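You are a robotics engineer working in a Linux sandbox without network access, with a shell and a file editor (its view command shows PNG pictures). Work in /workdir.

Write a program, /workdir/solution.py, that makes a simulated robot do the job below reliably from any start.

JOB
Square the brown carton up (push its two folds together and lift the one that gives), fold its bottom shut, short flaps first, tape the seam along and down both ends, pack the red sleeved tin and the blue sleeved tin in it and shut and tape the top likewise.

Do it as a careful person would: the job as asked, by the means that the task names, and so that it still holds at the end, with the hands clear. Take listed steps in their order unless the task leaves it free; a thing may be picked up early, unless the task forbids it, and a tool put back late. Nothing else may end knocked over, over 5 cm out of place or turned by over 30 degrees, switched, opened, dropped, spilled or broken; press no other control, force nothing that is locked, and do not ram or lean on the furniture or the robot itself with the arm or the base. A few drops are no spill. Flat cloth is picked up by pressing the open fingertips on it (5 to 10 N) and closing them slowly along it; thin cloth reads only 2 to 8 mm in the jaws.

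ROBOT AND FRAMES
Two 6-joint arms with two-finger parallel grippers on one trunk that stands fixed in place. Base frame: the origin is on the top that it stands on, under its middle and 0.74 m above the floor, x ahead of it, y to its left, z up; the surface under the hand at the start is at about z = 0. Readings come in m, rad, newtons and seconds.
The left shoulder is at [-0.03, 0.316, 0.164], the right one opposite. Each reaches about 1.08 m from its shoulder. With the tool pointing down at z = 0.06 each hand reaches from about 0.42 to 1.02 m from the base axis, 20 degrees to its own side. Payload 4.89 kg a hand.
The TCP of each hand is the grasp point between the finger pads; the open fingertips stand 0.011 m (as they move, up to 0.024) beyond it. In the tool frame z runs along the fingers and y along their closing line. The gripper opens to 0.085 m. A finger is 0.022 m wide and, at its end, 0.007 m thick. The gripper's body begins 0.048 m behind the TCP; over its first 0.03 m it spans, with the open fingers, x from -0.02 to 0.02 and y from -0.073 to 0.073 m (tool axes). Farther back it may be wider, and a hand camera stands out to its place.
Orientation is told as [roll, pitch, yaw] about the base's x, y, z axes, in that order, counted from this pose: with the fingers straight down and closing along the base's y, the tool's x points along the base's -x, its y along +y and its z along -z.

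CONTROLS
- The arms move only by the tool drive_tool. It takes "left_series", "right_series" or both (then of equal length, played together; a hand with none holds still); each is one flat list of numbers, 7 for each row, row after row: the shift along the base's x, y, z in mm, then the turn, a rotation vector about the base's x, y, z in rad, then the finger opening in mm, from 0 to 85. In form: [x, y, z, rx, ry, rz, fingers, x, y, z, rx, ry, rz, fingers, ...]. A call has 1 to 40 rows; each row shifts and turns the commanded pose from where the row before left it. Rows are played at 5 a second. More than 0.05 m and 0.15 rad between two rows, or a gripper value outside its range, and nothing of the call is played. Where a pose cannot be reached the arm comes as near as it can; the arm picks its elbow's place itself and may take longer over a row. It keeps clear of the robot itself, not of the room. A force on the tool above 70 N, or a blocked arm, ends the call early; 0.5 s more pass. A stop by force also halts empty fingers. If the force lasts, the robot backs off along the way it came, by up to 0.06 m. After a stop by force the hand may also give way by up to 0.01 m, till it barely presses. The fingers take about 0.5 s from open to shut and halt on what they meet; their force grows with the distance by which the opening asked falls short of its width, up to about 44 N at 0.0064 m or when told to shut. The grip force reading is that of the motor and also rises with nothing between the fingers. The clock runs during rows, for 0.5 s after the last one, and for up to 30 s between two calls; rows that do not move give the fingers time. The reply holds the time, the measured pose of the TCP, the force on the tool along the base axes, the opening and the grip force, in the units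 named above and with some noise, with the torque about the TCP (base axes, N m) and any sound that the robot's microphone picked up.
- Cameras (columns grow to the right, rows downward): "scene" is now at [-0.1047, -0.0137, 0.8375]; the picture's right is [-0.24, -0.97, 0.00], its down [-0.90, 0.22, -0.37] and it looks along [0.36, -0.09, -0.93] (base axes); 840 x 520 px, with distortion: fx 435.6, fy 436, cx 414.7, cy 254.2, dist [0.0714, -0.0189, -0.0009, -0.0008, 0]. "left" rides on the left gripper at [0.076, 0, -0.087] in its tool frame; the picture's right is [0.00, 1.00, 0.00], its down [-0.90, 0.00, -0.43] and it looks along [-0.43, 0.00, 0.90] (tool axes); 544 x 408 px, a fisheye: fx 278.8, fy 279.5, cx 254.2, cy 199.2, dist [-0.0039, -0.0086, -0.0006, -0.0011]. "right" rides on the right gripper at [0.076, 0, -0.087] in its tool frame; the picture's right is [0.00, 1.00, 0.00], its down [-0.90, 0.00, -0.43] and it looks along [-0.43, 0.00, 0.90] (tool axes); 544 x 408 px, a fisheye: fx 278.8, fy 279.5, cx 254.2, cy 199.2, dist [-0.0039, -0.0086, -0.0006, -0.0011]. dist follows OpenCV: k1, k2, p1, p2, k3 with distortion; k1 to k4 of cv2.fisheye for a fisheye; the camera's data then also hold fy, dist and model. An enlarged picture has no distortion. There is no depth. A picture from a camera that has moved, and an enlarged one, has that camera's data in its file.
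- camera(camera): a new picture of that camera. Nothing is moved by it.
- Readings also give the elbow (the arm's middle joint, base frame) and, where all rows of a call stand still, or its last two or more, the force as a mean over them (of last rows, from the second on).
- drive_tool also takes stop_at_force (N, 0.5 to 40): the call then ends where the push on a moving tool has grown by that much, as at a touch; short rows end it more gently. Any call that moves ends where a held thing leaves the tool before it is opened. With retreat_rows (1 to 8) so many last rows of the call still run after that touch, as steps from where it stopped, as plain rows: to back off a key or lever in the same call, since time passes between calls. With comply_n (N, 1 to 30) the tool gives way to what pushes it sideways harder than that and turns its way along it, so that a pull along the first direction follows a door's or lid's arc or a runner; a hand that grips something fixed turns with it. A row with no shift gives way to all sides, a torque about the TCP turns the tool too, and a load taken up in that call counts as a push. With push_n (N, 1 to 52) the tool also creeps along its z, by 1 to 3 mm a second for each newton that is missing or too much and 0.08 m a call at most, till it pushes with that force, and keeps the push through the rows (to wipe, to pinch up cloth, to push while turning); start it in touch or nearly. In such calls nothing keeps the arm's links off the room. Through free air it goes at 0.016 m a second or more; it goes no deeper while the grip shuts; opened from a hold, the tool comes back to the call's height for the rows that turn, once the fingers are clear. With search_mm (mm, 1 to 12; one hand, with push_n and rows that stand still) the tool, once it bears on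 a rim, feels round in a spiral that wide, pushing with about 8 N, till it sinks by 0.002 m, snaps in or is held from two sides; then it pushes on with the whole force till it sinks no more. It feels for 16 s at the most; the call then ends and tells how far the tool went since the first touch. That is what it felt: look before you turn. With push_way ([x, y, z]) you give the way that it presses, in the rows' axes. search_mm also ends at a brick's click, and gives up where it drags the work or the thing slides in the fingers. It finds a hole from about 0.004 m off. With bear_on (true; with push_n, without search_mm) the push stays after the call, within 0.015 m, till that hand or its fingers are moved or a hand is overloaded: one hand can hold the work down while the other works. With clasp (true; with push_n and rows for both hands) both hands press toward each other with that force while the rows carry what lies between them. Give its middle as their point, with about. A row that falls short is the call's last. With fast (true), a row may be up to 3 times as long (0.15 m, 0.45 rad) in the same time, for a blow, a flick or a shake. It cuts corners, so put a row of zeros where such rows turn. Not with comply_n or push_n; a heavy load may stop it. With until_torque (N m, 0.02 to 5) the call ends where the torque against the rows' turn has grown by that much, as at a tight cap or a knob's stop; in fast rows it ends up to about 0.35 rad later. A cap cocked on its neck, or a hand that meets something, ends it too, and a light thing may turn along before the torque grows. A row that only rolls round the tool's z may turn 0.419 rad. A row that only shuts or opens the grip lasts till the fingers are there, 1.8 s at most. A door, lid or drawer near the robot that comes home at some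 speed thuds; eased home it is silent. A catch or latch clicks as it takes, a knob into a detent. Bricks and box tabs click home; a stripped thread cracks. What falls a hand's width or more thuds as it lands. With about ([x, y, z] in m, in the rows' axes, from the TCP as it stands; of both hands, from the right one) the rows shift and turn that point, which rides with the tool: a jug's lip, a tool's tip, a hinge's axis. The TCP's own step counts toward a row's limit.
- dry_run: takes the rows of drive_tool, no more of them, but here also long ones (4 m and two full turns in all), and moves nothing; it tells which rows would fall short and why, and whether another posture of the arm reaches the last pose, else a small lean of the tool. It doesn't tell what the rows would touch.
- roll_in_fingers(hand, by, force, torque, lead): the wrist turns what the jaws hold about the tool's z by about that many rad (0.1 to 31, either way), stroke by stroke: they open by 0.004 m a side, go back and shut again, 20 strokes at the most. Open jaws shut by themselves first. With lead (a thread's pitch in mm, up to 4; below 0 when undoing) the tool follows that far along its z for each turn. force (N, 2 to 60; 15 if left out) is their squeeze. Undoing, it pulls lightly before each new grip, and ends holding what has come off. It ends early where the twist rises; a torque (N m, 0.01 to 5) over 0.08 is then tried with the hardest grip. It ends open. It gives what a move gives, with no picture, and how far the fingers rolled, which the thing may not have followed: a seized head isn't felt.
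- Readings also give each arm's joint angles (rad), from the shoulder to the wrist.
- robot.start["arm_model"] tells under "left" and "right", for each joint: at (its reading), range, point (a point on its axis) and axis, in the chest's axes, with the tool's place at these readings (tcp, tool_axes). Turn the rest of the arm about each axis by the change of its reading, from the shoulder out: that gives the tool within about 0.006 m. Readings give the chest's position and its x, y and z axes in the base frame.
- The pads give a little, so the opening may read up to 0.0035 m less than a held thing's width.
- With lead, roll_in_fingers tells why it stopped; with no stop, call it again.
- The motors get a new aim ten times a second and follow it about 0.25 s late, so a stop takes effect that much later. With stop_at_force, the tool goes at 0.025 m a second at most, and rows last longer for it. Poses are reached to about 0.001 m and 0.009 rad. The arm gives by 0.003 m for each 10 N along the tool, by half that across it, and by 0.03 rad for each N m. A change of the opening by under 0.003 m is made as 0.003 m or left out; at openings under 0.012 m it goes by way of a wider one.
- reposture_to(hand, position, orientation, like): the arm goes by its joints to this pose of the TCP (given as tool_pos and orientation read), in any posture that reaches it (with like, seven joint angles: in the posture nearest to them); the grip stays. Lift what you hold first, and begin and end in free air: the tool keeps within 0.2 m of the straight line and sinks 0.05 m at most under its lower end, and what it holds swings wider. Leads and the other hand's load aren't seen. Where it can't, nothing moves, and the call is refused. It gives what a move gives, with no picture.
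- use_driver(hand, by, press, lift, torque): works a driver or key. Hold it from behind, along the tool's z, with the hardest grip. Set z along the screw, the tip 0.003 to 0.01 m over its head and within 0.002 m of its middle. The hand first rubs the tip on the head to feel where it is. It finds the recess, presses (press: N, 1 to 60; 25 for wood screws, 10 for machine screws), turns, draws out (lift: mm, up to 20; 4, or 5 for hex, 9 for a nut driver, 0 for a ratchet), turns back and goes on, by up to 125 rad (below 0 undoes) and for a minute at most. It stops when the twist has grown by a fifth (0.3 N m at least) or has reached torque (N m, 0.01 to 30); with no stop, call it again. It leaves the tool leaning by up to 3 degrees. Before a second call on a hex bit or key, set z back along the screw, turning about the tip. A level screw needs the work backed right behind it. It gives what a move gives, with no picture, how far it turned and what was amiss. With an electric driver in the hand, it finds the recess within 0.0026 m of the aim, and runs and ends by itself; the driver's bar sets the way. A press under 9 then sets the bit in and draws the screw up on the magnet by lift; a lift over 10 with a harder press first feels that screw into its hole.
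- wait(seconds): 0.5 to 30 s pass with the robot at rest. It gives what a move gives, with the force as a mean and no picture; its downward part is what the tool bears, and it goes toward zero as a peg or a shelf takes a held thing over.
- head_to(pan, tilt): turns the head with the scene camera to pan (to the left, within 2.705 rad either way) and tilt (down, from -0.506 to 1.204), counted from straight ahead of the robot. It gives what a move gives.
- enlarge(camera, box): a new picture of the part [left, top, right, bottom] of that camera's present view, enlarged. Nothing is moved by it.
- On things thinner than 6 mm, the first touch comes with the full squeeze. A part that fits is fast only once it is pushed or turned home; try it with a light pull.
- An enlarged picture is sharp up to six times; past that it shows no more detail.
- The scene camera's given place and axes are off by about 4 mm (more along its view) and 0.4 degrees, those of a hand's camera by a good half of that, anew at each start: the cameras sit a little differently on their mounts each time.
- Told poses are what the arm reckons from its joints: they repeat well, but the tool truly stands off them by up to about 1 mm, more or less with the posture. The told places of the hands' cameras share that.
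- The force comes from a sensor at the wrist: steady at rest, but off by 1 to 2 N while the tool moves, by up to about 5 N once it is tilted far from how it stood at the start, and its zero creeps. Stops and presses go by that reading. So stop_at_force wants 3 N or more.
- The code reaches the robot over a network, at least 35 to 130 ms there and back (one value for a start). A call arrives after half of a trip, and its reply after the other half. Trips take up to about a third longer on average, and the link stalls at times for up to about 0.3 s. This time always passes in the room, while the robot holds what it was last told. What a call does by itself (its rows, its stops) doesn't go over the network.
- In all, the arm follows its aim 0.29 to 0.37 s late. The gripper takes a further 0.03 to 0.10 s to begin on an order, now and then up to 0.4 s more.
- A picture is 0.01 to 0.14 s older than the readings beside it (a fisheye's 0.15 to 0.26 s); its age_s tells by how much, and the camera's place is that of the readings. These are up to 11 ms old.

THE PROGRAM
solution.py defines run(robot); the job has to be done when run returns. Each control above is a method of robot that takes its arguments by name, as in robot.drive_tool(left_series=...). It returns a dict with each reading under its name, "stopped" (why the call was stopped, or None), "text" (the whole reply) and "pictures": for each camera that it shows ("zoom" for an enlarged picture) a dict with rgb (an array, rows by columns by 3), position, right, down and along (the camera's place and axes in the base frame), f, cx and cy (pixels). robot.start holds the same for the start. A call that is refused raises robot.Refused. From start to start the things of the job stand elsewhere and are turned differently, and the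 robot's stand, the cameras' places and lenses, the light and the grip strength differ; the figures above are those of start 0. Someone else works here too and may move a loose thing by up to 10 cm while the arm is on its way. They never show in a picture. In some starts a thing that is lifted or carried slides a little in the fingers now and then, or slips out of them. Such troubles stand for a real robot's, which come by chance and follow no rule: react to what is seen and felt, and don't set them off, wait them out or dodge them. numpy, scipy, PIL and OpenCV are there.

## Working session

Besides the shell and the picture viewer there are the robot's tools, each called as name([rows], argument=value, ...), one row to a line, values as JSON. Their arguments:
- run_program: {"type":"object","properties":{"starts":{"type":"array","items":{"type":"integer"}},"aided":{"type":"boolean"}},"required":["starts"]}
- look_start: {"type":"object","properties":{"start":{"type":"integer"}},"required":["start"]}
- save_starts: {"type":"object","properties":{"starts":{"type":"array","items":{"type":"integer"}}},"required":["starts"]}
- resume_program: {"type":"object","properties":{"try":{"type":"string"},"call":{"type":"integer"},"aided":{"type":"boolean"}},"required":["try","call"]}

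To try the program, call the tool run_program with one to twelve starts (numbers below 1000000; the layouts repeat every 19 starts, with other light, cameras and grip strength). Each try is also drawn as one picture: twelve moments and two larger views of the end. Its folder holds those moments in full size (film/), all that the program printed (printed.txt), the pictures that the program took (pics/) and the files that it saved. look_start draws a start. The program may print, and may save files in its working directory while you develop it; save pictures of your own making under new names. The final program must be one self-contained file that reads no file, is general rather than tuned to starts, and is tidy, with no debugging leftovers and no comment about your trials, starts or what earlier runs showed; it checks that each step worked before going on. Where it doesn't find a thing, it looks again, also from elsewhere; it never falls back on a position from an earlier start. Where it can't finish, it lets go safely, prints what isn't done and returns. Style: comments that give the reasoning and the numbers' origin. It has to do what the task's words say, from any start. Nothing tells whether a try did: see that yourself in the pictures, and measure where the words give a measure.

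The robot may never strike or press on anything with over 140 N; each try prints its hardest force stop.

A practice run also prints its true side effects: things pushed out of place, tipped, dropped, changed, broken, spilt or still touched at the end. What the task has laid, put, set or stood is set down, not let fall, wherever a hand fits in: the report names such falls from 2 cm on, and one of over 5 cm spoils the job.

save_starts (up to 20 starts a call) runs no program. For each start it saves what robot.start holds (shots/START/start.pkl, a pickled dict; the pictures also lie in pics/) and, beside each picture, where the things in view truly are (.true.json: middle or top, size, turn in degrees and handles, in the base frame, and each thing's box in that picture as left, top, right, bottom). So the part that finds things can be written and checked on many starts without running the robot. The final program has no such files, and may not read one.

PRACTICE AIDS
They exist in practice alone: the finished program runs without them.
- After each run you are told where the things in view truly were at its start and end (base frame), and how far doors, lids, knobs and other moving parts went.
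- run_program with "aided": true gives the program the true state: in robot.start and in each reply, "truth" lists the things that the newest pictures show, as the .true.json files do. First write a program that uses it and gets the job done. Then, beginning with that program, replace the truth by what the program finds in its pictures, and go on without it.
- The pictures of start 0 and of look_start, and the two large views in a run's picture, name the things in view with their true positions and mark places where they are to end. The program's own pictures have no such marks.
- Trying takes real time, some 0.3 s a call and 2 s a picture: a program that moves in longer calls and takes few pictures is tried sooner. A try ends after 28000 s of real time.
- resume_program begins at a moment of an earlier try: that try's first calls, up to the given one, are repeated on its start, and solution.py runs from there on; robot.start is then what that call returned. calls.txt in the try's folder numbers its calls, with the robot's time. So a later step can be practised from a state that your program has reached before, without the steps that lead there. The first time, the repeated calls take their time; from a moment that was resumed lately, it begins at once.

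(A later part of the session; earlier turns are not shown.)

```bash
cd /workdir; cat src/b_arm.py
```

```text
# ------------------------------------------------------------------------------------------- arms

SHUT, OPEN = 0.0, 0.085
NO_LOAD = np.zeros((0, 4))
TOOL_DOWN = np.diag([-1.0, 1.0, -1.0])   # the tool's axes where roll, pitch and yaw read zero

# The right arm's lengths and ranges, as in the robot's arm_model; the left one is its mirror image.
SHOULDER = np.array([0.06, -0.42, 0.164])
UPPER_ARM, FOREARM, SIDE_STEP, WRIST, HAND = 0.425, 0.392, 0.134, 0.1, 0.242
JOINT_LOW = np.array([-2.967, -1.658, 0.035, -1.152, 0.25, -3.054])   # 5th: off the wrist's singularity
JOINT_HIGH = np.array([2.967, 1.955, 2.862, 4.765, 2.89, 3.054])
FOLDED_BACK = np.array([0.1, -0.8, 1.9, 1.6, 2.1, 0.0])   # out of the scene camera's view of the table
FOLDED_UP = np.array([0.1, -0.6, 1.4, 1.2, 2.1, 0.0])     # the same, for the part in front of its own base

# An arm as capsules: base, shoulder, upper arm, elbow, forearm, three wrist parts, the gripper's
# links, its fingertips, the camera and the block opposite it. Against the room each is a row of balls.
RADII = np.array([0.06, 0.06, 0.05, 0.055, 0.038, 0.04, 0.04, 0.04, 0.024, 0.012, 0.02, 0.026])
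LINKS, FINGERS = 8, 9
BALL_COUNTS = [2, 2, 8, 3, 9, 4, 4, 4, 5, 4, 2, 1]
BALL_PART = np.repeat(np.arange(len(RADII)), BALL_COUNTS)
BALL_SHARE = np.concatenate([np.linspace(0, 1, count) for count in BALL_COUNTS])[:, None]
# Parts that can meet, with the gap at which the controller starts to hold them apart.
PAIR_A, PAIR_B, PAIR_GAP = map(np.array, zip(
    *[(a, b, 0.038 if a < LINKS else 0.032 if a == LINKS else 0.022) for a in range(5, 12) for b in range(3)],
    *[(a, b, {7: 0.046, LINKS: 0.056}.get(a, 0.03)) for a in range(7, 12) for b in (3, 4)], (4, 0, 0.03), (4, 1, 0.03)))
PADDING = np.where(BALL_PART < LINKS, 0.018, 0.0025)   # against the other arm; the grippers may come nearer
# The head's post, its foot and its bracket, as capsules.
POST_FROM = np.array([[0, 0, 0.1], [0, 0, 0], [0.05, 0, 0.09]])
POST_TO = np.array([[-0.12, 0, 0.8], [0, 0, 0.05], [-0.06, 0, 0.09]])
POST_RADII = np.array([0.03, 0.055, 0.03])
MOUNTS = [(pose(foot * (X + Y)), np.array([half, half, height]))   # where the post and the arms stand on the table
          for foot, half, height in ((0 * Z, 0.05, 0.02), (SHOULDER, 0.085, 0.06), (SHOULDER * [1, -1, 1], 0.085, 0.06))]


def fingertip(rotation, opening, towards):
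    """In the tool frame, the point of the fingertips that lies farthest in a direction."""
    reach = np.interp(opening, [0, 0.03, 0.05, 0.07, 0.085], [0.024, 0.0236, 0.0215, 0.017, 0.011])
    corners = np.array([[x, side * (opening / 2 + y), reach]
                        for x in (-0.011, 0.011) for y in (0, 0.007) for side in (1, -1)])
    along = corners @ rotation.T @ towards
    return corners[along > along.max() - 1e-4].mean(0)


def touching(point, rotation, opening, towards):
    """The tool pose whose fingertips, pushing in a direction, just touch a point."""
    return placed(fingertip(rotation, opening, towards), point, rotation)


def leaning(away, lean, camera):
    """A hand that comes from above, its wrist leant in the direction `away`, its camera on one side."""
    return axes(-Z * cos(lean) - away * sin(lean), camera)


class Arm:
    """One arm: its geometry, its last readings and what it was last told."""

    def __init__(self, side):
        self.side = side
        self.mirror = np.diag([1, -1 if side == "left" else 1, 1, 1.0])
        self.lowest_joints, self.folded_back = JOINT_LOW.copy(), FOLDED_BACK
        self.aim = None             # the commanded pose; rows are steps from it
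        self.opening = OPEN
        self.load = NO_LOAD         # what the hand holds, as balls in the tool frame

    def read(self, reply):
        def reading(name):
            return np.array(reply[f"{self.side}_{name}"])

        self.tool = pose(reading("tool_pos"), Rotation.from_euler("xyz", reading("orientation")).as_matrix() @ TOOL_DOWN)
        self.joints = np.delete(reading("joint angles"), 2)   # the third of the seven is a dummy
        self.force, self.torque, self.width = reading("wrist_force"), reading("wrist_torque"), reading("grip_width")

    def solve(self, tools):
        """Joint angles for tool poses (elbow up, wrist unflipped), and which of the poses are in reach."""
        tools = self.mirror @ tools @ self.mirror
        x, z = tools[..., :3, 0], tools[..., :3, 2]
        wrist = tools[..., :3, 3] - HAND * z - SHOULDER
        radius = norm(wrist[..., :2])
        pan = wrapped(np.arctan2(wrist[..., 1], wrist[..., 0]) - np.arcsin(np.minimum(SIDE_STEP / radius, 1)), 2 * np.pi)
        ahead = np.stack([np.cos(pan), np.sin(pan), 0 * pan], -1)
        bend = np.arccos(np.clip(dot(z, np.cross(Z, ahead)), -1, 1))
        pitch = np.arctan2(-dot(z, ahead), -z[..., 2])
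        link = ahead * np.cos(pitch)[..., None] - Z * np.sin(pitch)[..., None]
        out, up = dot(wrist - WRIST * link, ahead), (wrist - WRIST * link)[..., 2]
        cosine = (out ** 2 + up ** 2 - UPPER_ARM ** 2 - FOREARM ** 2) / (2 * UPPER_ARM * FOREARM)
        elbow = np.arccos(np.clip(cosine, -1, 1))
        lift = np.arctan2(out, up) - np.arctan2(FOREARM * np.sin(elbow), UPPER_ARM + FOREARM * np.cos(elbow))
        middle = (JOINT_LOW[3] + JOINT_HIGH[3]) / 2
        nod = middle + wrapped(lift + elbow - pitch - middle, 2 * np.pi)
        roll = np.arctan2(dot(np.cross(x, link), z), -dot(link, x))
        return np.stack([pan, lift, elbow, nod, bend, roll], -1), (radius > SIDE_STEP) & (np.abs(cosine) < 1)

    def shape(self, joints, opening=OPEN):
        """The tool poses at these joint angles, and both ends of each capsule."""
        pan, lift, elbow, nod, bend, roll = (joints[..., k, None] for k in range(6))
        ahead = X * np.cos(pan) + Y * np.sin(pan)
        aside = np.cross(Z, ahead)
        upper = Z * np.cos(lift) + ahead * np.sin(lift)
        fore = Z * np.cos(lift + elbow) + ahead * np.sin(lift + elbow)
        pitch = lift + elbow - nod
        link = ahead * np.cos(pitch) - Z * np.sin(pitch)
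        z = aside * np.cos(bend) - (Z * np.cos(pitch) + ahead * np.sin(pitch)) * np.sin(bend)
        x = -link * np.cos(roll) - np.cross(z, link) * np.sin(roll)
        base = SHOULDER + 0 * ahead
        knee = base + 0.007 * aside + UPPER_ARM * upper
        first = knee + FOREARM * fore
        second = first + (SIDE_STEP - 0.007) * aside
        third = second + WRIST * link
        tools = np.zeros(joints.shape[:-1] + (4, 4))
        tools[..., :3, :], tools[..., 3, 3] = np.stack([x, np.cross(z, x), z, third + HAND * z], -1), 1
        tip = opening / 2 + 0.003
        capsules = [(base - 0.1 * Z, base + 0.02 * Z), (base + 0.038 * aside, base + 0.158 * aside),
                    (base + 0.138 * aside, base + 0.138 * aside + 0.4 * upper),
                    (knee + 0.02 * aside, knee + 0.14 * aside), (knee + 0.01 * fore, knee + 0.39 * fore),
                    (first - 0.02 * aside, first + 0.12 * aside), (second - 0.01 * link, second + 0.11 * link),
                    (third - 0.02 * z, third + 0.11 * z)]
        capsules += [(apply(tools, a), apply(tools, b)) for a, b in (
            ([0, -0.05, -0.05], [0, 0.05, -0.05]), ([0, -tip, 0.002], [0, tip, 0.002]),
            ([0.05, 0, -0.112], [0.083, 0, -0.1]), ([-0.04, 0, -0.103], [-0.04, 0, -0.103]))]
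        starts, ends = (np.stack(points, -2) @ self.mirror[:3, :3] for points in zip(*capsules))
        return self.mirror @ tools @ self.mirror, starts, ends

    def body(self, joints, opening, load):
        """The arm with its load as balls, and its room from its own parts, the post and its joints' ends."""
        tools, a, b = self.shape(joints, opening)
        own = segment_distance(a[..., PAIR_A, :], b[..., PAIR_A, :], a[..., PAIR_B, :], b[..., PAIR_B, :])
        own = (own - RADII[PAIR_A] - RADII[PAIR_B] - PAIR_GAP).min(-1)
        centres = np.concatenate([a[..., BALL_PART, :] * (1 - BALL_SHARE) + b[..., BALL_PART, :] * BALL_SHARE,
                                  apply(tools, load[:, :3])], -2)
        radii = np.concatenate([RADII[BALL_PART], load[:, 3]]) + 0 * centres[..., 0]
        post = segment_distance(centres[..., None, :], centres[..., None, :], POST_FROM, POST_TO) - POST_RADII
        held = centres[..., len(BALL_PART):, None, :]   # the controller does not keep this off the arm's first links
        links = segment_distance(held, held, a[..., None, :3, :], b[..., None, :3, :]) - RADII[:3] - load[:, 3:] - 0.01
        limits = np.minimum(joints - self.lowest_joints, JOINT_HIGH - joints).min(-1) * 0.2   # 0.05 rad counts as 1 cm
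        stretch = (1 - np.cos(joints[..., 2])) * UPPER_ARM * FOREARM / (UPPER_ARM + FOREARM)   # the reach that is left
        # The arm's own shape is known better than the room's, so a third of the room will do there.
        room = np.min([3 * own, limits, stretch, (post.min(-1) - radii).min(-1), links.min((-1, -2), initial=1)], 0)
        return np.concatenate([centres, radii[..., None]], -1), room

    def balls(self):
        return self.body(self.joints, self.width, self.load)[0]


def room_between(balls, others):
    """For each set of one arm's balls, its room from the other arm's. Balls beyond the arm's own are its load."""
    return ball_distance(*(part + np.pad(PADDING, (0, part.shape[-2] - len(PADDING)), "edge")[:, None] * [0, 0, 0, 1] for part in (balls, others)))


class Move:
    """One way to do something with one hand: the tool's poses, and whatever names that way."""

    def __init__(self, poses, way=None):
        self.poses, self.way = list(poses), way
        self.arm = self.opening = self.balls = self.room = None   # known once it has been rated
        self.moved = NO_LOAD   # the balls of a thing that it moves along


MAP_LOW, MAP_STEP, MAP_SHAPE = np.array([-0.2, -1.2]), 0.005, (190, 380)   # the table map's corner, cell, x by y
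CLUTTER_HEIGHT = 0.035   # of trays and the like on the bench; moves keep more room over them where they can
LOOSE_HEIGHT = 0.06      # the tins and the gun are no taller
ENOUGH, PLENTY = 0.012, 0.02   # room with which to stop searching, and beyond which a move gets no better
AT_ONCE = 200   # moves that are rated together


def map_value(table_map, points):
    cell = np.clip(np.rint((points[..., :2] - MAP_LOW) / MAP_STEP).astype(int), 0, np.array(MAP_SHAPE) - 1)
    return table_map[cell[..., 0], cell[..., 1]]


def map_of(balls):
    """Each map cell's distance from where these balls come low enough to meet a thing on the table; below 0 there."""
    taken = np.zeros(MAP_SHAPE, np.uint8)
    for x, y, z, radius in balls[balls[:, 2] - balls[:, 3] < LOOSE_HEIGHT]:
        across = max(0.012, np.sqrt(radius ** 2 - max(z - LOOSE_HEIGHT, 0) ** 2))
        cv2.circle(taken, np.rint(([x, y] - MAP_LOW) / MAP_STEP).astype(int)[::-1].tolist(), round(across / MAP_STEP), 1, -1)
    taken = cv2.morphologyEx(taken, cv2.MORPH_CLOSE, np.ones((7, 7)))   # the balls sample the moves with gaps
    return (distance_transform_edt(taken == 0) - distance_transform_edt(taken)) * MAP_STEP


class Cell:
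    """Both arms in their room: chooses among moves, finds ways and drives."""

    def __init__(self, robot):
        self.robot = robot
        self.left, self.right = self.arms = Arm("left"), Arm("right")
        self.blocks = {"mounts": MOUNTS}      # by name, lists of (pose, half sizes) to keep clear of
        self.clutter = np.zeros(MAP_SHAPE)    # each map cell's distance from anything but bare table
        self.heard = ""
        self.note(robot.start)
        for arm in self.arms:
            arm.aim = arm.tool

    def note(self, reply):
        for arm in self.arms:
            arm.read(reply)
        self.heard += str(reply.get("heard") or "")

    def other(self, arm):
        return self.right if arm is self.left else self.left

    def room_at(self, balls, skip=()):
        """Each ball's room from the clutter and from all blocks but those named."""
        centres = balls[..., :3]
        room = np.hypot(map_value(self.clutter, centres), np.maximum(centres[..., 2] - CLUTTER_HEIGHT, 0))
        for name, blocks in self.blocks.items():
            for block in () if name in skip else blocks:
                room = np.minimum(room, block_distance(centres, *block))
        return room - balls[..., 3]

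    def arm_room(self, arm, joints, opening, load, work=None):
        """An arm's balls and least room at these joint angles; its gripper and load may touch `work`."""
        balls, own = arm.body(joints, opening, load)
        part = np.concatenate([BALL_PART, np.full(len(load), FINGERS)])
        room = self.room_at(balls, [work])
        room = np.where(part == FINGERS, room + 0.01, np.minimum(room, balls[..., 2] - balls[..., 3] + 0.01))
        for block in self.blocks.get(work, ()):   # the work's place is known well, so less room will do
            near = block_distance(balls[..., :3], *block) - balls[..., 3] + 0.01
            room = np.where((part == LINKS) | (part == FINGERS), room, np.minimum(room, near))
        return balls, np.minimum(own, room[..., part > 0].min(-1))   # the base cannot give way

    def rate(self, arm, moves, opening, load=NO_LOAD, work=None, beside=None):
        """Note each move's least room and the arm's balls along it, and return the rooms.

        `beside` are the other arm's balls meanwhile; without them it counts as folded back.
        """
        if not 0 < len(moves) <= AT_ONCE:
            return in_parts(lambda part: self.rate(arm, part, opening, load, work, beside), moves, AT_ONCE)
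        joints, reached = arm.solve(np.array([move.poses for move in moves]))
        balls, room = self.arm_room(arm, joints, opening, load, work)
        smooth = np.abs(np.diff(joints, axis=1)).max((1, 2), initial=0) < 2.5   # no joint has to go round
        room = np.where(reached.all(1) & smooth, room.min(1), -1)
        beside = self.other(arm).body(self.other(arm).folded_back, OPEN, NO_LOAD)[0] if beside is None else beside
        if len(beside) and (room > 0).any():
            room[room > 0] = np.minimum(room[room > 0], room_between(balls[room > 0], beside))
        for move, move.balls, move.room in zip(moves, balls, room):
            move.arm, move.opening = arm, opening
        return room

    @staticmethod
    def merit(room):
        """Room counts up to PLENTY; earlier moves in a list are liked a little better."""
        return np.where(room > 0, np.minimum(room, PLENTY) - np.linspace(0, 0.006, len(room)), -np.inf)

    def choose(self, arm, moves, opening, load=NO_LOAD, work=None, beside=None):
        """The roomiest of the moves."""
        room = self.rate(arm, moves, opening, load, work, beside)
        if not (room > 0).any():
            raise Trouble(f"the {arm.side} arm has no room to work on the {work}")
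        return moves[self.merit(room).argmax()]

    def choose_arm(self, arms, moves, opening, work):
        """The roomiest of the moves, made by whichever of these arms has more room for it."""
        arm = max(arms, key=lambda arm: self.merit(self.rate(arm, moves, opening, work=work)).max(initial=-1))
        return self.choose(arm, moves, opening, work=work)

    def choose_pair(self, left_moves, left_opening, right_moves, right_opening, work):
        """The roomiest pair of moves for both hands at once."""
        left_merit = self.merit(self.rate(self.left, left_moves, left_opening, work=work, beside=NO_LOAD))
        right_room = self.rate(self.right, right_moves, right_opening, work=work, beside=NO_LOAD)
        rights = [move for move in right_moves if move.room > 0]
        best, pair = -np.inf, None
        for k in np.argsort(-left_merit)[:12] if rights else ():
            room = np.minimum(right_room[right_room > 0], left_moves[k].room)
            room = np.minimum(room, room_between(np.array([move.balls for move in rights]), left_moves[k].balls))
            merit = self.merit(room) - 0.006 * k / len(left_moves)
            if merit.max() > best:
                best, pair, least = merit.max(), (left_moves[k], rights[merit.argmax()]), room[merit.argmax()]
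        if pair is None:
            raise Trouble(f"the arms have no room to work on the {work} together")
        pair[0].room = pair[1].room = least
        return pair

    def drive(self, paths, step=0.045, swing=0.14, guard=None, settle=False):
        """Take hands through lists of poses in step, at most `step` m and `swing` rad a row.

        With `guard` (N) an unexpected touch ends the move. `settle` ends it with still rows, so
        that the force is read as a mean.
        """
        rows = {arm: [arm.aim] for arm in paths}
        for k in range(max(map(len, paths.values()))):
            goals = {arm: path[min(k, len(path) - 1)] for arm, path in paths.items()}
            count = int(max((apart(rows[arm][-1], goal) / np.array([step, swing])).max()
                            for arm, goal in goals.items()) - 1e-6) + 1
            for arm, goal in goals.items():
                rows[arm] += [blend(rows[arm][-1], goal, (n + 1) / count) for n in range(count)]
        series = {}
        for arm, poses in rows.items():
            poses += poses[-1:] * 3 * settle
            series[arm] = np.array([[*(b[:3, 3] - a[:3, 3]) * 1000, *twist(a, b), arm.opening * 1000]
                                    for a, b in zip(poses, poses[1:])])
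        for first in range(0, max(map(len, series.values())), 40):
            call = {f"{arm.side}_series": part[first:first + 40].ravel().tolist() for arm, part in series.items()}
            reply = self.robot.drive_tool(**call, **({"stop_at_force": guard} if guard else {}))
            self.note(reply)
            for arm, poses in rows.items():
                arm.aim = poses[min(first + 40, len(poses) - 1)]
                short, cut_off = apart(arm.aim, arm.tool)[0], f"{arm.side} hand out of reach" in reply["text"]
                if reply["stopped"] or cut_off:
                    arm.aim = arm.tool   # after either, the controller goes on from where the tool is
                if short > (0.004 if cut_off else 0.02) and not reply["stopped"]:
                    raise Trouble(f"the {arm.side} arm fell short")
            if any(f"{arm.side} hand): the held thing left" in str(reply["stopped"]) and not len(arm.load) for arm in paths):
                # Card that both fingers only pushed on can count as held; that is no reason to stop.
                row = first + int(re.search(r"row (\d+)", reply["stopped"])[1])
                return self.drive({arm: poses[row:] for arm, poses in rows.items()}, step, swing, guard, settle)
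            if reply["stopped"]:
                raise Trouble(f"a move was stopped ({reply['stopped']})")

    def grip(self, arm, opening):
        arm.opening = opening
        self.drive({arm: [arm.aim]}, settle=True)

    def wait(self, seconds):
        self.note(self.robot.wait(seconds=seconds))

    def press(self, arm, direction, force, give, unloaded):
        """Creep until the tool pushes with `force` N; it yields by `give` m per N; `unloaded` reads as none."""
        for _ in range(8):
            missing = force - (unloaded - arm.force) @ direction
            if abs(missing) < 0.3 + 0.11 * force:
                return
            self.drive({arm: [pose(direction * np.clip(missing * give, -0.006, 0.006)) @ arm.aim]}, 0.003, settle=True)
        raise Trouble(f"the {arm.side} hand found nothing to press on")

    def lower(self, arm, goal, guard, early=0.015):
        """Go down to a pose, or to a touch up to `early` short of it: what a hand holds may have slid."""
        try:
            self.drive({arm: [goal]}, 0.005, guard=guard)
        except Trouble:
            if apart(arm.tool, goal)[0] > early:
                raise

    def withdraw(self):
        """Take the hands off whatever they are at: steep or loaded ones straight up, others back along themselves."""
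        paths = {}
        for arm in self.arms:
            way = Z if len(arm.load) or arm.tool[2, 2] < -cos(20) else -arm.tool[:3, 2]
            moves = [Move([pose(way * distance) @ arm.aim]) for distance in (0, 0.04, 0.08, 0.14, 0.2)]
            paths[arm] = moves[np.minimum(self.rate(arm, moves, arm.width, arm.load, beside=NO_LOAD), PLENTY).argmax()].poses
        with suppress(Trouble):   # what counts is that the way on is found from wherever they get to
            self.drive(paths, 0.015)

    def way_to(self, arm, goal, opening):
        """Tool poses that take an arm through free air to the joint angles `goal`."""
        other = self.other(arm).balls()

        def clearance(joints):
            balls, own = arm.body(joints, max(opening, arm.width), arm.load)
            room = np.stack([self.room_at(balls), balls[..., 2] - balls[..., 3]])[..., BALL_COUNTS[0]:]   # from things, and from the table
            room[..., np.argmax(BALL_PART == FINGERS) - BALL_COUNTS[0]:] -= 0.008   # the fingertips outreach their balls, and a load may slide
            # A wrist over its own base would leave the first joint's angle open for the controller.
            reach = (UPPER_ARM * np.sin(joints[:, 1]) + FOREARM * np.sin(joints[:, 1] + joints[:, 2])
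                     + WRIST * np.cos(joints[:, 1] + joints[:, 2] - joints[:, 3]))
            # In some attitudes the controller stops the gripper as much as 45 mm from the other arm's links.
            passing = ball_distance(balls[:, np.flatnonzero(BALL_PART >= LINKS)], other[np.flatnonzero(BALL_PART < LINKS)], 0.1) - 0.045
            return np.column_stack([passing, room[0], own, room_between(balls, other), reach - 0.05, room[1]])

        if clearance(goal[None])[0, 1:-len(arm.load) or None].min() < -0.025:   # the table holds up a load that would hang lower
            raise Trouble(f"the {arm.side} arm's goal is not free")
        corners = find_path(clearance, arm.joints, goal, np.full(6, 0.7), 0.018)
        poses = [arm.tool]
        for a, b in zip(corners, corners[1:]):
            joints = np.linspace(a, b, int(np.abs(b - a).max() / 0.01) + 2)
            fine, paces = arm.shape(joints)[0], np.clip(clearance(joints).min(1) / 0.025, 0.4, 1)   # slower where it is tight
            for this, following, pace in zip(fine, fine[1:], paces):
                if (apart(poses[-1], following) > pace * np.array([0.044, 0.135])).any():
                    poses.append(this)
            poses += [fine[-1]] * 2   # a still row keeps the arm from cutting the corner
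        return poses[1:]

    def travel(self, arm, goal, opening=None, staying=None):
        """Go through free air to a tool pose. The other arm makes way first, unless it is staying."""
        if staying is None:
            self.fold_back(self.other(arm))
        arm.opening = arm.opening if opening is None else opening
        poses = self.way_to(arm, arm.solve(goal)[0], arm.opening)
        # Counting the rows from where the tool is, rather than from its aim, cancels the arm's sag.
        arm.aim = arm.tool
        self.drive({arm: poses[:-1] + [goal]})
        arm.aim = arm.tool

    def begin(self, *moves, staying=None):
        """Bring the hands to the first poses of their moves."""
        for move in moves:
            self.travel(move.arm, move.poses[0], move.opening, staying)
            staying = move.arm

    def play(self, moves, first, last, *pace, **options):
        """Drive the poses from `first` up to `last` of one move, or of two together."""
        self.drive({move.arm: move.poses[first:last] for move in moves}, *pace, **options)

    def fold_back(self, *arms):
        """Take arms out of the way and out of the scene camera's view."""
        for arm in sorted(arms, key=lambda arm: -arm.tool[2, 3]):
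            if np.abs(arm.joints - arm.folded_back)[:5].max() > 0.1:
                poses = self.way_to(arm, arm.folded_back, arm.opening)
                arm.aim = arm.tool
                self.drive({arm: poses})
```

```bash
cd /workdir; sed -n 1,400p src/e_job.py
```

```text
# ------------------------------------------------------------------------------------------ plans

def tin_grip(lean, camera, at=0):
    """The tool in a tin's frame: across it and leant along it. The pads bear on its rim alone, so they reach well below that."""
    return pose([at, 0, 2 * TIN[2] - 0.01], leaning(X, lean, camera * X))


def gun_grip(lean, camera, at):
    """The tool in the gun's frame: across the handle, leant towards the nose."""
    return pose([at, HANDLE_LINE, 0.032], leaning(X, lean, camera * X))


# The gun's handle lies too near the right arm's base for an upright hand, so that hand leans over the
# roll, the farther back the more it leans. For taping a hand comes from behind the handle; the right
# one's last joint has the range for that only with its camera underneath.
TAPING_GRIPS = {"left": gun_grip(-44, 1, -0.05), "right": gun_grip(-44, -1, -0.062)}
GUN_GRIPS = [gun_grip(lean, camera, at) for lean, at in ((22, -0.054), (30, -0.058), (12, -0.05), (0, -0.045), (40, -0.07), (-22, -0.05))
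             for camera in (1, -1)] + [TAPING_GRIPS["left"]]
PACKING_GRIPS = [tin_grip(10 * end, end, -0.015 * end) for end in (1, -1)]   # one grip, from either end
TIN_GRIPS = [tin_grip(lean, camera, 0.025 * lean / 45) for lean in (0, 15, -15, 30, -30, 45, -45) for camera in (1, -1)]
HIGH_GRIPS = [raised(grip, 0.014) for grip in TIN_GRIPS]   # for a tin that has fallen among other things
JAWS = {"gun": 0.05, **{name: OPEN for name in TINS}}   # the opening with which the hand comes
APPROACH = 0.08   # a grip is lined up from this far back, where the hand's camera sees the thing whole

LEG = 0.05        # how far the tape goes down each end wall, as the leaflet draws it
START_TILT, END_TILT, CUT_TILT = 5, 50, 36


def lined_up(tool, grip):
    """The tool before a grip. For taping a hand is at the end of its reach and leant far, so it comes straight down."""
    is_for_taping = any(is_near(grip, taping_grip, 0.02, 15) for taping_grip in TAPING_GRIPS.values())
    return raised(tool, APPROACH) if is_for_taping else drawn_back(tool, APPROACH)


def rising(place, grip):
    """The tool until a gripped thing leaves the table. Held so far back, the gun would pivot if lifted flat, so the right hand stands it on its nose."""
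    nose = X * (ROLLER[0] + ROLLER_RADIUS)
    return [place @ placed(nose, nose, turn(Y, angle)) @ grip for angle in sweep(0, 60 * is_near(grip, TAPING_GRIPS["right"], 0.02, 15), 10)]


def reaching(place, grip):
    """The tool lined up before a grip, at it, and lifted."""
    poses = rising(place, grip)
    return [lined_up(poses[0], grip), *poses, raised(poses[-1], 0.05)]


def gun_pose(along, height, tilt):
    """In the box's ground frame, the gun with its roller's middle there, its handle tilted ahead of upright."""
    nose, roll_side = -Z * cos(tilt) - X * sin(tilt), Z * sin(tilt) - X * cos(tilt)
    return placed(ROLLER, np.array([along, 0, height]), np.column_stack([nose, roll_side, np.cross(nose, roll_side)]))


def fold_edge(flat, lean, side, along, height):
    """A half open hand beside a fold, touching it with the fingertips' inner edges only.

    Flat finger faces would pinch both layers of card and lock the fold.
    """
    rotation = leaning(side * X, lean, side * X)
    return flat @ touching(np.array([along, 0, height]), rotation, 0.05, -side * X)


def fixed_fold_hand(flat, gap, height=0.004, lean=10):
    return fold_edge(flat, lean, -1, FIXED_FOLD - gap, height)


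def giving_fold_hand(flat, angle, gap, lift):
    """The hand at the fold that gives, when the narrow wall under it stands at this angle."""
    return fold_edge(flat, 15, 1, INNER[0] + 2 * INNER[1] * cos(angle) + gap, CARD + 2 * INNER[1] * sin(angle) + lift)


def lying_box(flat):
    return Box(flat @ pose(0 * Z, turn(X, -90)))


def flap_hand(ground, hinge, outward, rotation, angle, radius=0.055):
    """Shut fingertips on the outside of a flap that is folded in by this angle."""
    push = -outward * cos(angle) - Z * sin(angle)
    point = hinge + (Z * cos(angle) - outward * sin(angle)) * radius - push * CARD
    return ground @ touching(point, rotation, SHUT, push)


def corner_grips(*ends):
    """In a long flap's frame, pinches on its corners, leant so far that the gripper's links stay beyond the box's end."""
    return [pose([end * (INNER[0] - 0.012), CARD / 2, 0.05], leaning(end * X, lean, camera * X))
            for end, lean, camera in product(ends, (62, 55, 70), (1, -1))]


def least_room(*moves):
    return min(move.room for move in moves)


def is_at(place, site):
    """Near enough for the moves that were planned for a site to have room still."""
    return is_near(place, site, 0.008, 3.5)


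def shift_to(box, axis, goal):
    """The shift over the table (x, y, yaw) that lines a box's own axis up with that of a pose."""
    return np.array([*(goal - box.frame)[:2, 3], wrapped(heading(goal[:3, :3] @ axis) - heading(box.frame[:3, :3] @ axis), 180)])


def half_way(box, site):
    return pose((site - box.frame)[:3, 3] / 2) @ box.frame


def upside_down(site, shut=()):
    return Box(site @ pose(0 * Z, turn(X, 180)), shut)


def swept(*moves):
    """All balls of the arms and of what they move, along these moves."""
    return np.vstack([part.reshape(-1, 4) for move in moves for part in (move.balls, move.moved)])


def clear_of(reserved, name, places):
    """For each place, how far a loose thing there is from the reserved balls, which have 1 cm to spare."""
    return (map_value(map_of(reserved), apply(places, BALLS[name][:, :3])) - BALLS[name][:, 3]).min(-1) + 0.01


class Planner:
    """Chooses places on the table and the hands' moves. Nothing here moves the robot."""

    def __init__(self, cell):
        self.cell = cell
        self.left, self.right = cell.arms
        self.give_work_to(self.left)

    def give_work_to(self, arm):
        """Have this arm tape and pack, and the other one hold the box.

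        The left one does so between the arms. The right one works in front of its base and tapes towards
        itself; the left hand then only just reaches the box, which has to be turned between folding and taping.
        """
        self.worker, self.helper, self.taping_grip = arm, self.cell.other(arm), TAPING_GRIPS[arm.side]
        self.area, self.reverse, self.swivel = 0 * Z, 0, 0
        if arm is self.right:
            self.area, self.reverse, self.swivel = np.array([0.08, SHOULDER[1], 0]), 180, 20
            arm.folded_back, arm.lowest_joints[0] = FOLDED_UP, -1.8   # its shoulder cannot swing past a box that stands there

    def for_taping(self, frame):
        """From where the box's flaps are folded, where it is taped."""
        return shifted(frame, np.array([[0, 0, -self.swivel]]))[0]

    def grid(self, *ranges):
        """Places on the table at all these x, y and yaws; x and y count from the worker's area."""
        return np.array([on_table(*self.area + place) for place in product(*ranges)])

    @contextmanager
    def supposing(self, without=(), **blocks):
        """For a while, reckon with these blocks too, and without those named."""
        kept = self.cell.blocks
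        self.cell.blocks = {name: part for name, part in {**kept, **blocks}.items() if name not in without}
        try:
            yield
        finally:
            self.cell.blocks = kept

    def floor_room(self, frames, balls, skip=()):
        """For each pose, the least room of these balls, laid out from it."""
        return in_parts(lambda part: self.cell.room_at(laid_out(part, balls), skip).min(-1), frames, 1000)

    def moving(self, move, frames, balls, name):
        """Count the room of the thing that a move takes through these poses toward the move's room."""
        room = self.floor_room(frames, balls, [name])
        move.moved, move.room = laid_out(frames, balls), min(move.room, room[np.argmax(room > 0):].min())   # it may start in touch
        if move.room <= 0 or room.min() < min(room[0] - 0.003, 0):
            raise Trouble(f"no room to move the {name}")

    @staticmethod
    def best(candidates, moves_of, what, count=25):
        """The first candidate whose moves have room enough, else the roomiest of the first so many; and its moves."""
        found = []
        for candidate in candidates[:count]:
            with suppress(Trouble):
                found.append((candidate, moves_of(candidate)))
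                if least_room(*found[-1][1]) > ENOUGH:
                    break
        if not found:
            raise Trouble(f"no room {what}")
        return max(found, key=lambda result: least_room(*result[1]))

    # ---- places

    def carrying(self, arms, name, place, grips, spots):
        """The move that takes a loose thing to one of the spots by one of the grips, earlier ones by preference."""
        return self.cell.choose_arm(arms, [Move(reaching(place, grip) + reaching(spot, grip), (spot, grip)) for spot in spots for grip in grips], JAWS[name], name)

    def handling(self, arm, name, spots, grip):
        """For each spot, an arm's room to take a loose thing from there, or to set it down."""
        poses = np.array(spots)[:, None] @ reaching(np.eye(4), grip)
        room = arm.solve(poses)[1].all(1) * 1.0
        for part, load in (poses[:, 2:], load_of(name, grip)), (poses, NO_LOAD):
            room[room > 0] = np.minimum(room[room > 0], self.cell.rate(arm, list(map(Move, part[room > 0])), JAWS[name], load, name))
        return room

    def parking(self, name, spots, grips, reserved):
        """Those spots for a loose thing from which the worker can take it, the best first, and their rooms.

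        The thing had better be clear of the `reserved` balls, though the arms may find other moves.
        """
        room = self.floor_room(spots, BALLS[name], [name])
        spots, room = spots[room > 0.008], room[room > 0.008]
        clear = clear_of(reserved, name, spots)
        merit = np.minimum(room, PLENTY) + np.minimum(clear, PLENTY) - np.linspace(0, 0.006, len(spots))
        order = np.argsort(-merit)[:5000]
        handy = np.max([self.handling(self.worker, name, spots[order], grip) for grip in grips], 0)
        ranks = [k for k in np.argsort(-merit[order] - 2 * np.minimum(handy, PLENTY)) if handy[k] > 0.004]
        return spots[order][ranks], np.minimum(handy, np.minimum(room, clear)[order])[ranks]

    def tin_spots(self, name, place, site, reserved):
        """Where a tin can wait until it is packed; none if it can stay."""
        spots = self.grid(sweep(-0.04, 0.56, 0.012), sweep(-0.2 if self.worker is self.left else -0.5, 0.35, 0.012), (0, 45, 90, 135))
        spots = spots[np.argsort(norm(spots[:, :3, 3] - place[:3, 3]), kind="stable")]
        with self.supposing(without=["carton"], box=Box(site, (-1,)).solid()):
            if any(self.parking(name, place[None], PACKING_GRIPS, reserved)[1] > ENOUGH):
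                return []
            spots = self.parking(name, spots, PACKING_GRIPS, reserved)[0]
        if not len(spots):
            raise Trouble(f"no free spot for the {name}")
        return [spot @ on_table(0, 0, yaw) for spot in spots[:12] for yaw in (0, 180)]

    def handing_over(self, place, home, arm, reserved):
        """An arm's move that lays the gun where the worker can take it for taping, and the right hand to take it home."""
        spots = self.grid(sweep(0.13, 0.43, 0.015), sweep(-0.52, -0.16, 0.015), range(100, 320, 10))
        spots, rooms = self.parking("gun", spots, [self.taping_grip], reserved)
        spots, rooms = spots[rooms > 0][:120], rooms[rooms > 0][:120]
        there, back = ([Move(reaching(end, grip) + reaching(spot, grip), (spot, grip)) for spot in spots for grip in GUN_GRIPS] for end in (place, home))
        rooms = np.minimum(rooms, self.cell.rate(self.right, back, JAWS["gun"], work="gun").reshape(-1, len(GUN_GRIPS)).max(1))
        rooms = np.minimum(np.repeat(rooms, len(GUN_GRIPS)), self.cell.rate(arm, there, JAWS["gun"], work="gun"))
        if not (rooms > 0).any():
            raise Trouble("no spot to pass the gun from hand to hand")
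        move = there[self.cell.merit(rooms).argmax()]
        move.room, move.moved = rooms[there.index(move)], laid_out(move.way[0], GUN_BALLS)
        return move

    def fetching(self, place, home, reserved):
        """The same by either arm, and if it can be to a spot clear of the reserved balls, where the gun may stay."""
        ways = list(product((self.right, self.left), (reserved, NO_LOAD)))
        return self.best(ways, lambda way: [self.handing_over(place, home, *way)], "to fetch the gun")[1][0]

    def folding_site(self, gun):
        """Where the box is to stand, and all moves made there.

        For taping the seam has to lie about diagonal, so that the worker has the gun at its own side.
        """
        sites, grip = self.grid(sweep(0.26, 0.365, 0.015), sweep(-0.2, 0.01, 0.015), (45, 35, 55)), self.taping_grip
        free = self.floor_room(sites, footprint(-0.125, 0.125, OUTER[1]))
        sites, free = sites[free > 0.01], free[free > 0.01]
        moves = [Move(self.taping_outline(upside_down(site), grip) + self.taping_outline(Box(site, (-1,)), grip)) for site in sites]
        with self.supposing(without=["gun"]):
            room = np.minimum(self.cell.rate(self.worker, moves, HANDLE_WIDTH, load_of("gun", grip)), free)
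        cost = [0.03 * norm((table_place(site) - self.area - [0.29, 0, 45]) * [1, 0.7, 0.003]) for site in sites]
        order = np.argsort(cost - np.minimum(room, PLENTY))

        def moves_of(site):
            with self.supposing(box=upside_down(self.for_taping(site)).roofed()):
                return [*self.closing(upside_down(site)), *self.closing(Box(site, (-1,))), self.handing_over(gun, gun, self.right, NO_LOAD)]

        return self.best(sites[order[room[order] > 0]] @ on_table(0, 0, self.swivel), moves_of, "to tape the box", 50)

    def turning_site(self, site):
        """Where the box is to be turned over and which way round, and the moves from the folding site and back."""
        places = self.grid(sweep(0.21, 0.33, 0.03), sweep(-0.2, 0.04, 0.04), (25, 5))
        places = sorted(places[self.floor_room(places, footprint(-0.14, 0.14, OUTER[1])) > 0.015], key=lambda place: apart(place, site)[0])

        def moves_of(candidate):
            place, sense = candidate
            first = self.rolling(upside_down(place, (-1,)), Y, sense, place)
            second = self.rolling(Box(first[0].way, (-1,)), Y, sense, place)
            return [*first, *second, *self.rolling(upside_down(self.for_taping(site), (-1,)), Y, 0, place),
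                    self.steering(Box(second[0].way, (-1,)), site)]

        return self.best(list(product([site, *places], (1, -1))), moves_of, "to turn the box over", 150)

    def squaring_sites(self):
        sites = self.grid(sweep(0.18, 0.33, 0.015), sweep(-0.24, 0.14, 0.02), (-90, -83, -76, -68, -60, -100))
        return sites[self.floor_room(sites, CARTON_POINTS, ["mounts"]) > 0.005]

    def squaring_site(self, flat, folding_site, others=()):
        """Whether the flat carton is to stay or lie at another site, how far it is to slide as it opens, and the moves up to the folding site."""
        candidates = list(product([flat, *others], (0, 0.04, -0.04, 0.08, -0.08, -0.12)))

        def arms_room(part):
            pairs = [self.squaring(*candidate) for candidate in part]
            with self.supposing(carton=[(np.array([giving.way for _, giving in pairs]), UPPER_WALL)]):
                return np.min([self.cell.rate(arm, moves, 0.05, work="carton") for arm, moves in zip(self.cell.arms, zip(*pairs))], 0)

        ends = np.array([site @ pose(X * slide) for site, slide in candidates])
        leaning_over = footprint(FIXED_FOLD - CLUTTER_HEIGHT, INNER[0], FLAT_HALF_WIDTH)   # what it covers when it is folded past square
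        room = np.min([in_parts(arms_room, candidates, AT_ONCE), self.floor_room(ends, leaning_over, ["mounts", "carton"]),
                       self.floor_room([site for site, _ in candidates], CARTON_POINTS, ["mounts", "carton"]) + 0.003], 0)
        # Best of all it stays where it is, and ends near the folding site.
        cost = [0.3 * norm(end[:3, 3] - folding_site[:3, 3]) + 0.1 * abs(slide) + 0.04 * (site is not flat)
                + 0.1 * norm(site[:3, 3] - flat[:3, 3]) for end, (site, slide) in zip(ends, candidates)]
        order = np.argsort(cost - 6 * np.minimum(room, PLENTY))

        def moves_of(k):
            with self.supposing(without=["carton"]):
                fixed, giving = self.together(*self.squaring(*candidates[k]))
                fixed.moved = laid_out([blend(flat, candidates[k][0], share) for share in (0.5, 1)] + [ends[k]], CARTON_POINTS)
                return [fixed, giving, *(self.rolling_site(lying_box(ends[k]), folding_site)[1] if self.worker is self.left else ())]

        chosen, moves = self.best(order[room[order] > 0], moves_of, "to square the carton", 100)
        return candidates[chosen], moves

    def rolling_site(self, box, folding_site):
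        """Where the lying box is to be stood up, and the moves up to the folding site."""
        def moves_of(there):
            rolls = self.rolling(there, X, -1, half_way(there, folding_site))
            shift = [] if there is box else self.rolling(box, X, 0, there.frame)
            return [*shift, *rolls, self.steering(Box(rolls[0].way), folding_site)]

        # In front of its base, the right arm has room for the roll only farther out than for squaring.
        farther = shifted(box.frame, np.array(list(product((-0.02, -0.035), (-0.06, -0.08, -0.04), (-5, -10, 0)))))
        return self.best([box] if self.worker is self.left else [box.but(frame=frame) for frame in farther], moves_of, "to stand the box up")

    # ---- moves

    def closing(self, box):
        """All moves that pack the standing box, if it has a bottom, and shut its upper end."""
        turned = box.but(frame=self.for_taping(box.frame))
        moves = [*self.taping(turned), *self.short_folding(box), *self.long_folding(box)]
        moves += [self.steering(box.but(folded=(65, 65, 52, 52)), turned.ground())] if self.swivel else []
        return moves + [self.packing(box, corner) for corner in (1, -1) if box.shut]

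    @staticmethod
    def squaring(flat, slide, first=2):
        """The outlines of both hands' moves in squaring from this angle on, the carton sliding lengthwise between them."""
        slid = flat @ pose(X * slide)
        stations = [(flat, max(first, angle)) for angle in (0, 0, 48, 58)] + [(slid, max(first, angle)) for angle in (65, 90, 105, 135)]
        fixed = [fixed_fold_hand(flat, 0.012, 0.06), fixed_fold_hand(flat, 0.012), *[fixed_fold_hand(frame, 0) for frame, _ in stations[2:5]],
                 *[fixed_fold_hand(slid, gap, height, 25) for gap, height in ((0.003, 0.0095), (0.05, 0.06), (0.05, 0.15))]]
        giving = [giving_fold_hand(flat, first, 0.012, 0.05), giving_fold_hand(flat, first, 0.012, 0),
                  *[giving_fold_hand(frame, angle, 0, 0) for frame, angle in stations[2:]]]
        return Move(fixed), Move(giving, [frame @ pose(2 * INNER[1] * (X * cos(angle) + Z * sin(angle))) for frame, angle in stations])

    def together(self, fixed, giving):
        """Rate the two moves of squaring. The upper wall rises to the height of the arms' shoulders."""
        with self.supposing(without=["box"], carton=[(np.array(giving.way), UPPER_WALL)]):
            self.cell.choose(self.right, [giving], 0.05, work="carton")   # the left hand leaves when the walls are upright
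            return self.cell.choose(self.left, [fixed], 0.05, work="carton", beside=giving.balls[:6]), giving

    def sliding(self, arm, place, grip, goal):
        """A hand's poses that slide the gun over the table; none if things are in the way."""
        def room_at(places):
            room = self.floor_room(places, GUN_BALLS, ["gun"]) + 0.002   # its balls are that much too large
            joints, reached = arm.solve(places @ grip)
            free = reached & (room > 0)
            room[free] = np.minimum(room[free], self.cell.arm_room(arm, joints[free], HANDLE_WIDTH, NO_LOAD, "gun")[1])
            return room * free

        with suppress(Trouble):
            move = Move(roomiest_way(room_at, place, goal) @ grip)
            return move.poses if self.cell.rate(arm, [move], HANDLE_WIDTH, work="gun")[0] > -0.004 else None

    def dragging(self, flat, site):
        """One hand's move that slides the flat carton under two fingertips."""
        def clearance(places):
            return self.floor_room(shifted(np.eye(4), places), CARTON_POINTS, ["carton", "mounts"])[:, None]

        start, end = table_place(flat), table_place(site)
        end[2] = start[2] + wrapped(end[2] - start[2])
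        corners, way = find_path(clearance, start, end, np.array([0.05, 0.05, 15]), 0.012), [flat]
        for a, b in zip(corners, corners[1:]):
            # The fingertips turn it only while it also slides, by 0.4 m a radian; in a tight turn they go round in circles.
            circles = max(0, int(np.ceil((0.4 * np.radians(abs(b - a)[2]) - norm((b - a)[:2])) / (2 * np.pi * 0.01))))
            for share in np.linspace(0, 1, max(5, 6 * circles)):
                angle = 360 * circles * share
                way.append(on_table(*a + (b - a) * share + 0.01 * (circles > 0) * (X * cos(angle) + Y * sin(angle))))
        way.append(site)

        holds = [touching(np.array([at, 0, 0.011]), leaning(X, lean, camera * X), OPEN, -Z)
                 for at in (0.04, 0, 0.09) for lean in (0, -15, 15, -30, 30) for camera in (1, -1)]
        return self.drawing("carton", way, holds, OPEN)

    def freeing(self, name, place, grips):
        """One hand's move that slides a cornered thing under its shut fingertips to where one of the grips has room."""
        steps = [(far * cos(angle), far * sin(angle), 0) for far in (0.05, 0.08, 0.12, 0.18) for angle in range(0, 360, 30)]
        top = np.array([*BLOCKS[name][0][0][:2], LOOSE_HEIGHT])   # of the gun, that is its roll's hub
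        holds = [touching(top, turn(Z, yaw) @ leaning(X, lean, camera * X), SHUT, -Z)
                 for lean in (15, 30, 45) for yaw in range(0, 360, 45) for camera in (1, -1)]

        def moves_of(goal):
            way = [blend(place, goal, share) for share in sweep(0, 1, 0.125)]
            taking, move = self.carrying(self.cell.arms, name, goal, grips, [goal]), self.drawing(name, way, holds, SHUT)
            self.moving(move, way, BALLS[name], name)
            return move, taking

        goals = shifted(place, np.array(steps))
        return self.best(goals[self.floor_room(goals, BALLS[name], [name]) > 0.005], moves_of, f"to get at the {name}", 48)[1][0]

    def drawing(self, name, way, holds, opening):
        """The move that presses on a thing by one of the holds and takes it along a way."""
        moves = [Move([raised(way[0] @ hold, 0.06), *[place @ hold for place in way], raised(way[-1] @ hold, 0.06)], way[-1]) for hold in holds]
        return self.cell.choose_arm(self.cell.arms, moves, opening, name)

    def rolling(self, box, axis, sense, goal):
        """Both hands' moves that roll the clasped box a quarter turn about its own x or y axis.

        One hand's two fingertips turn it, the other's shut tips are the pivot. `sense` is 1, -1, or 0
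```

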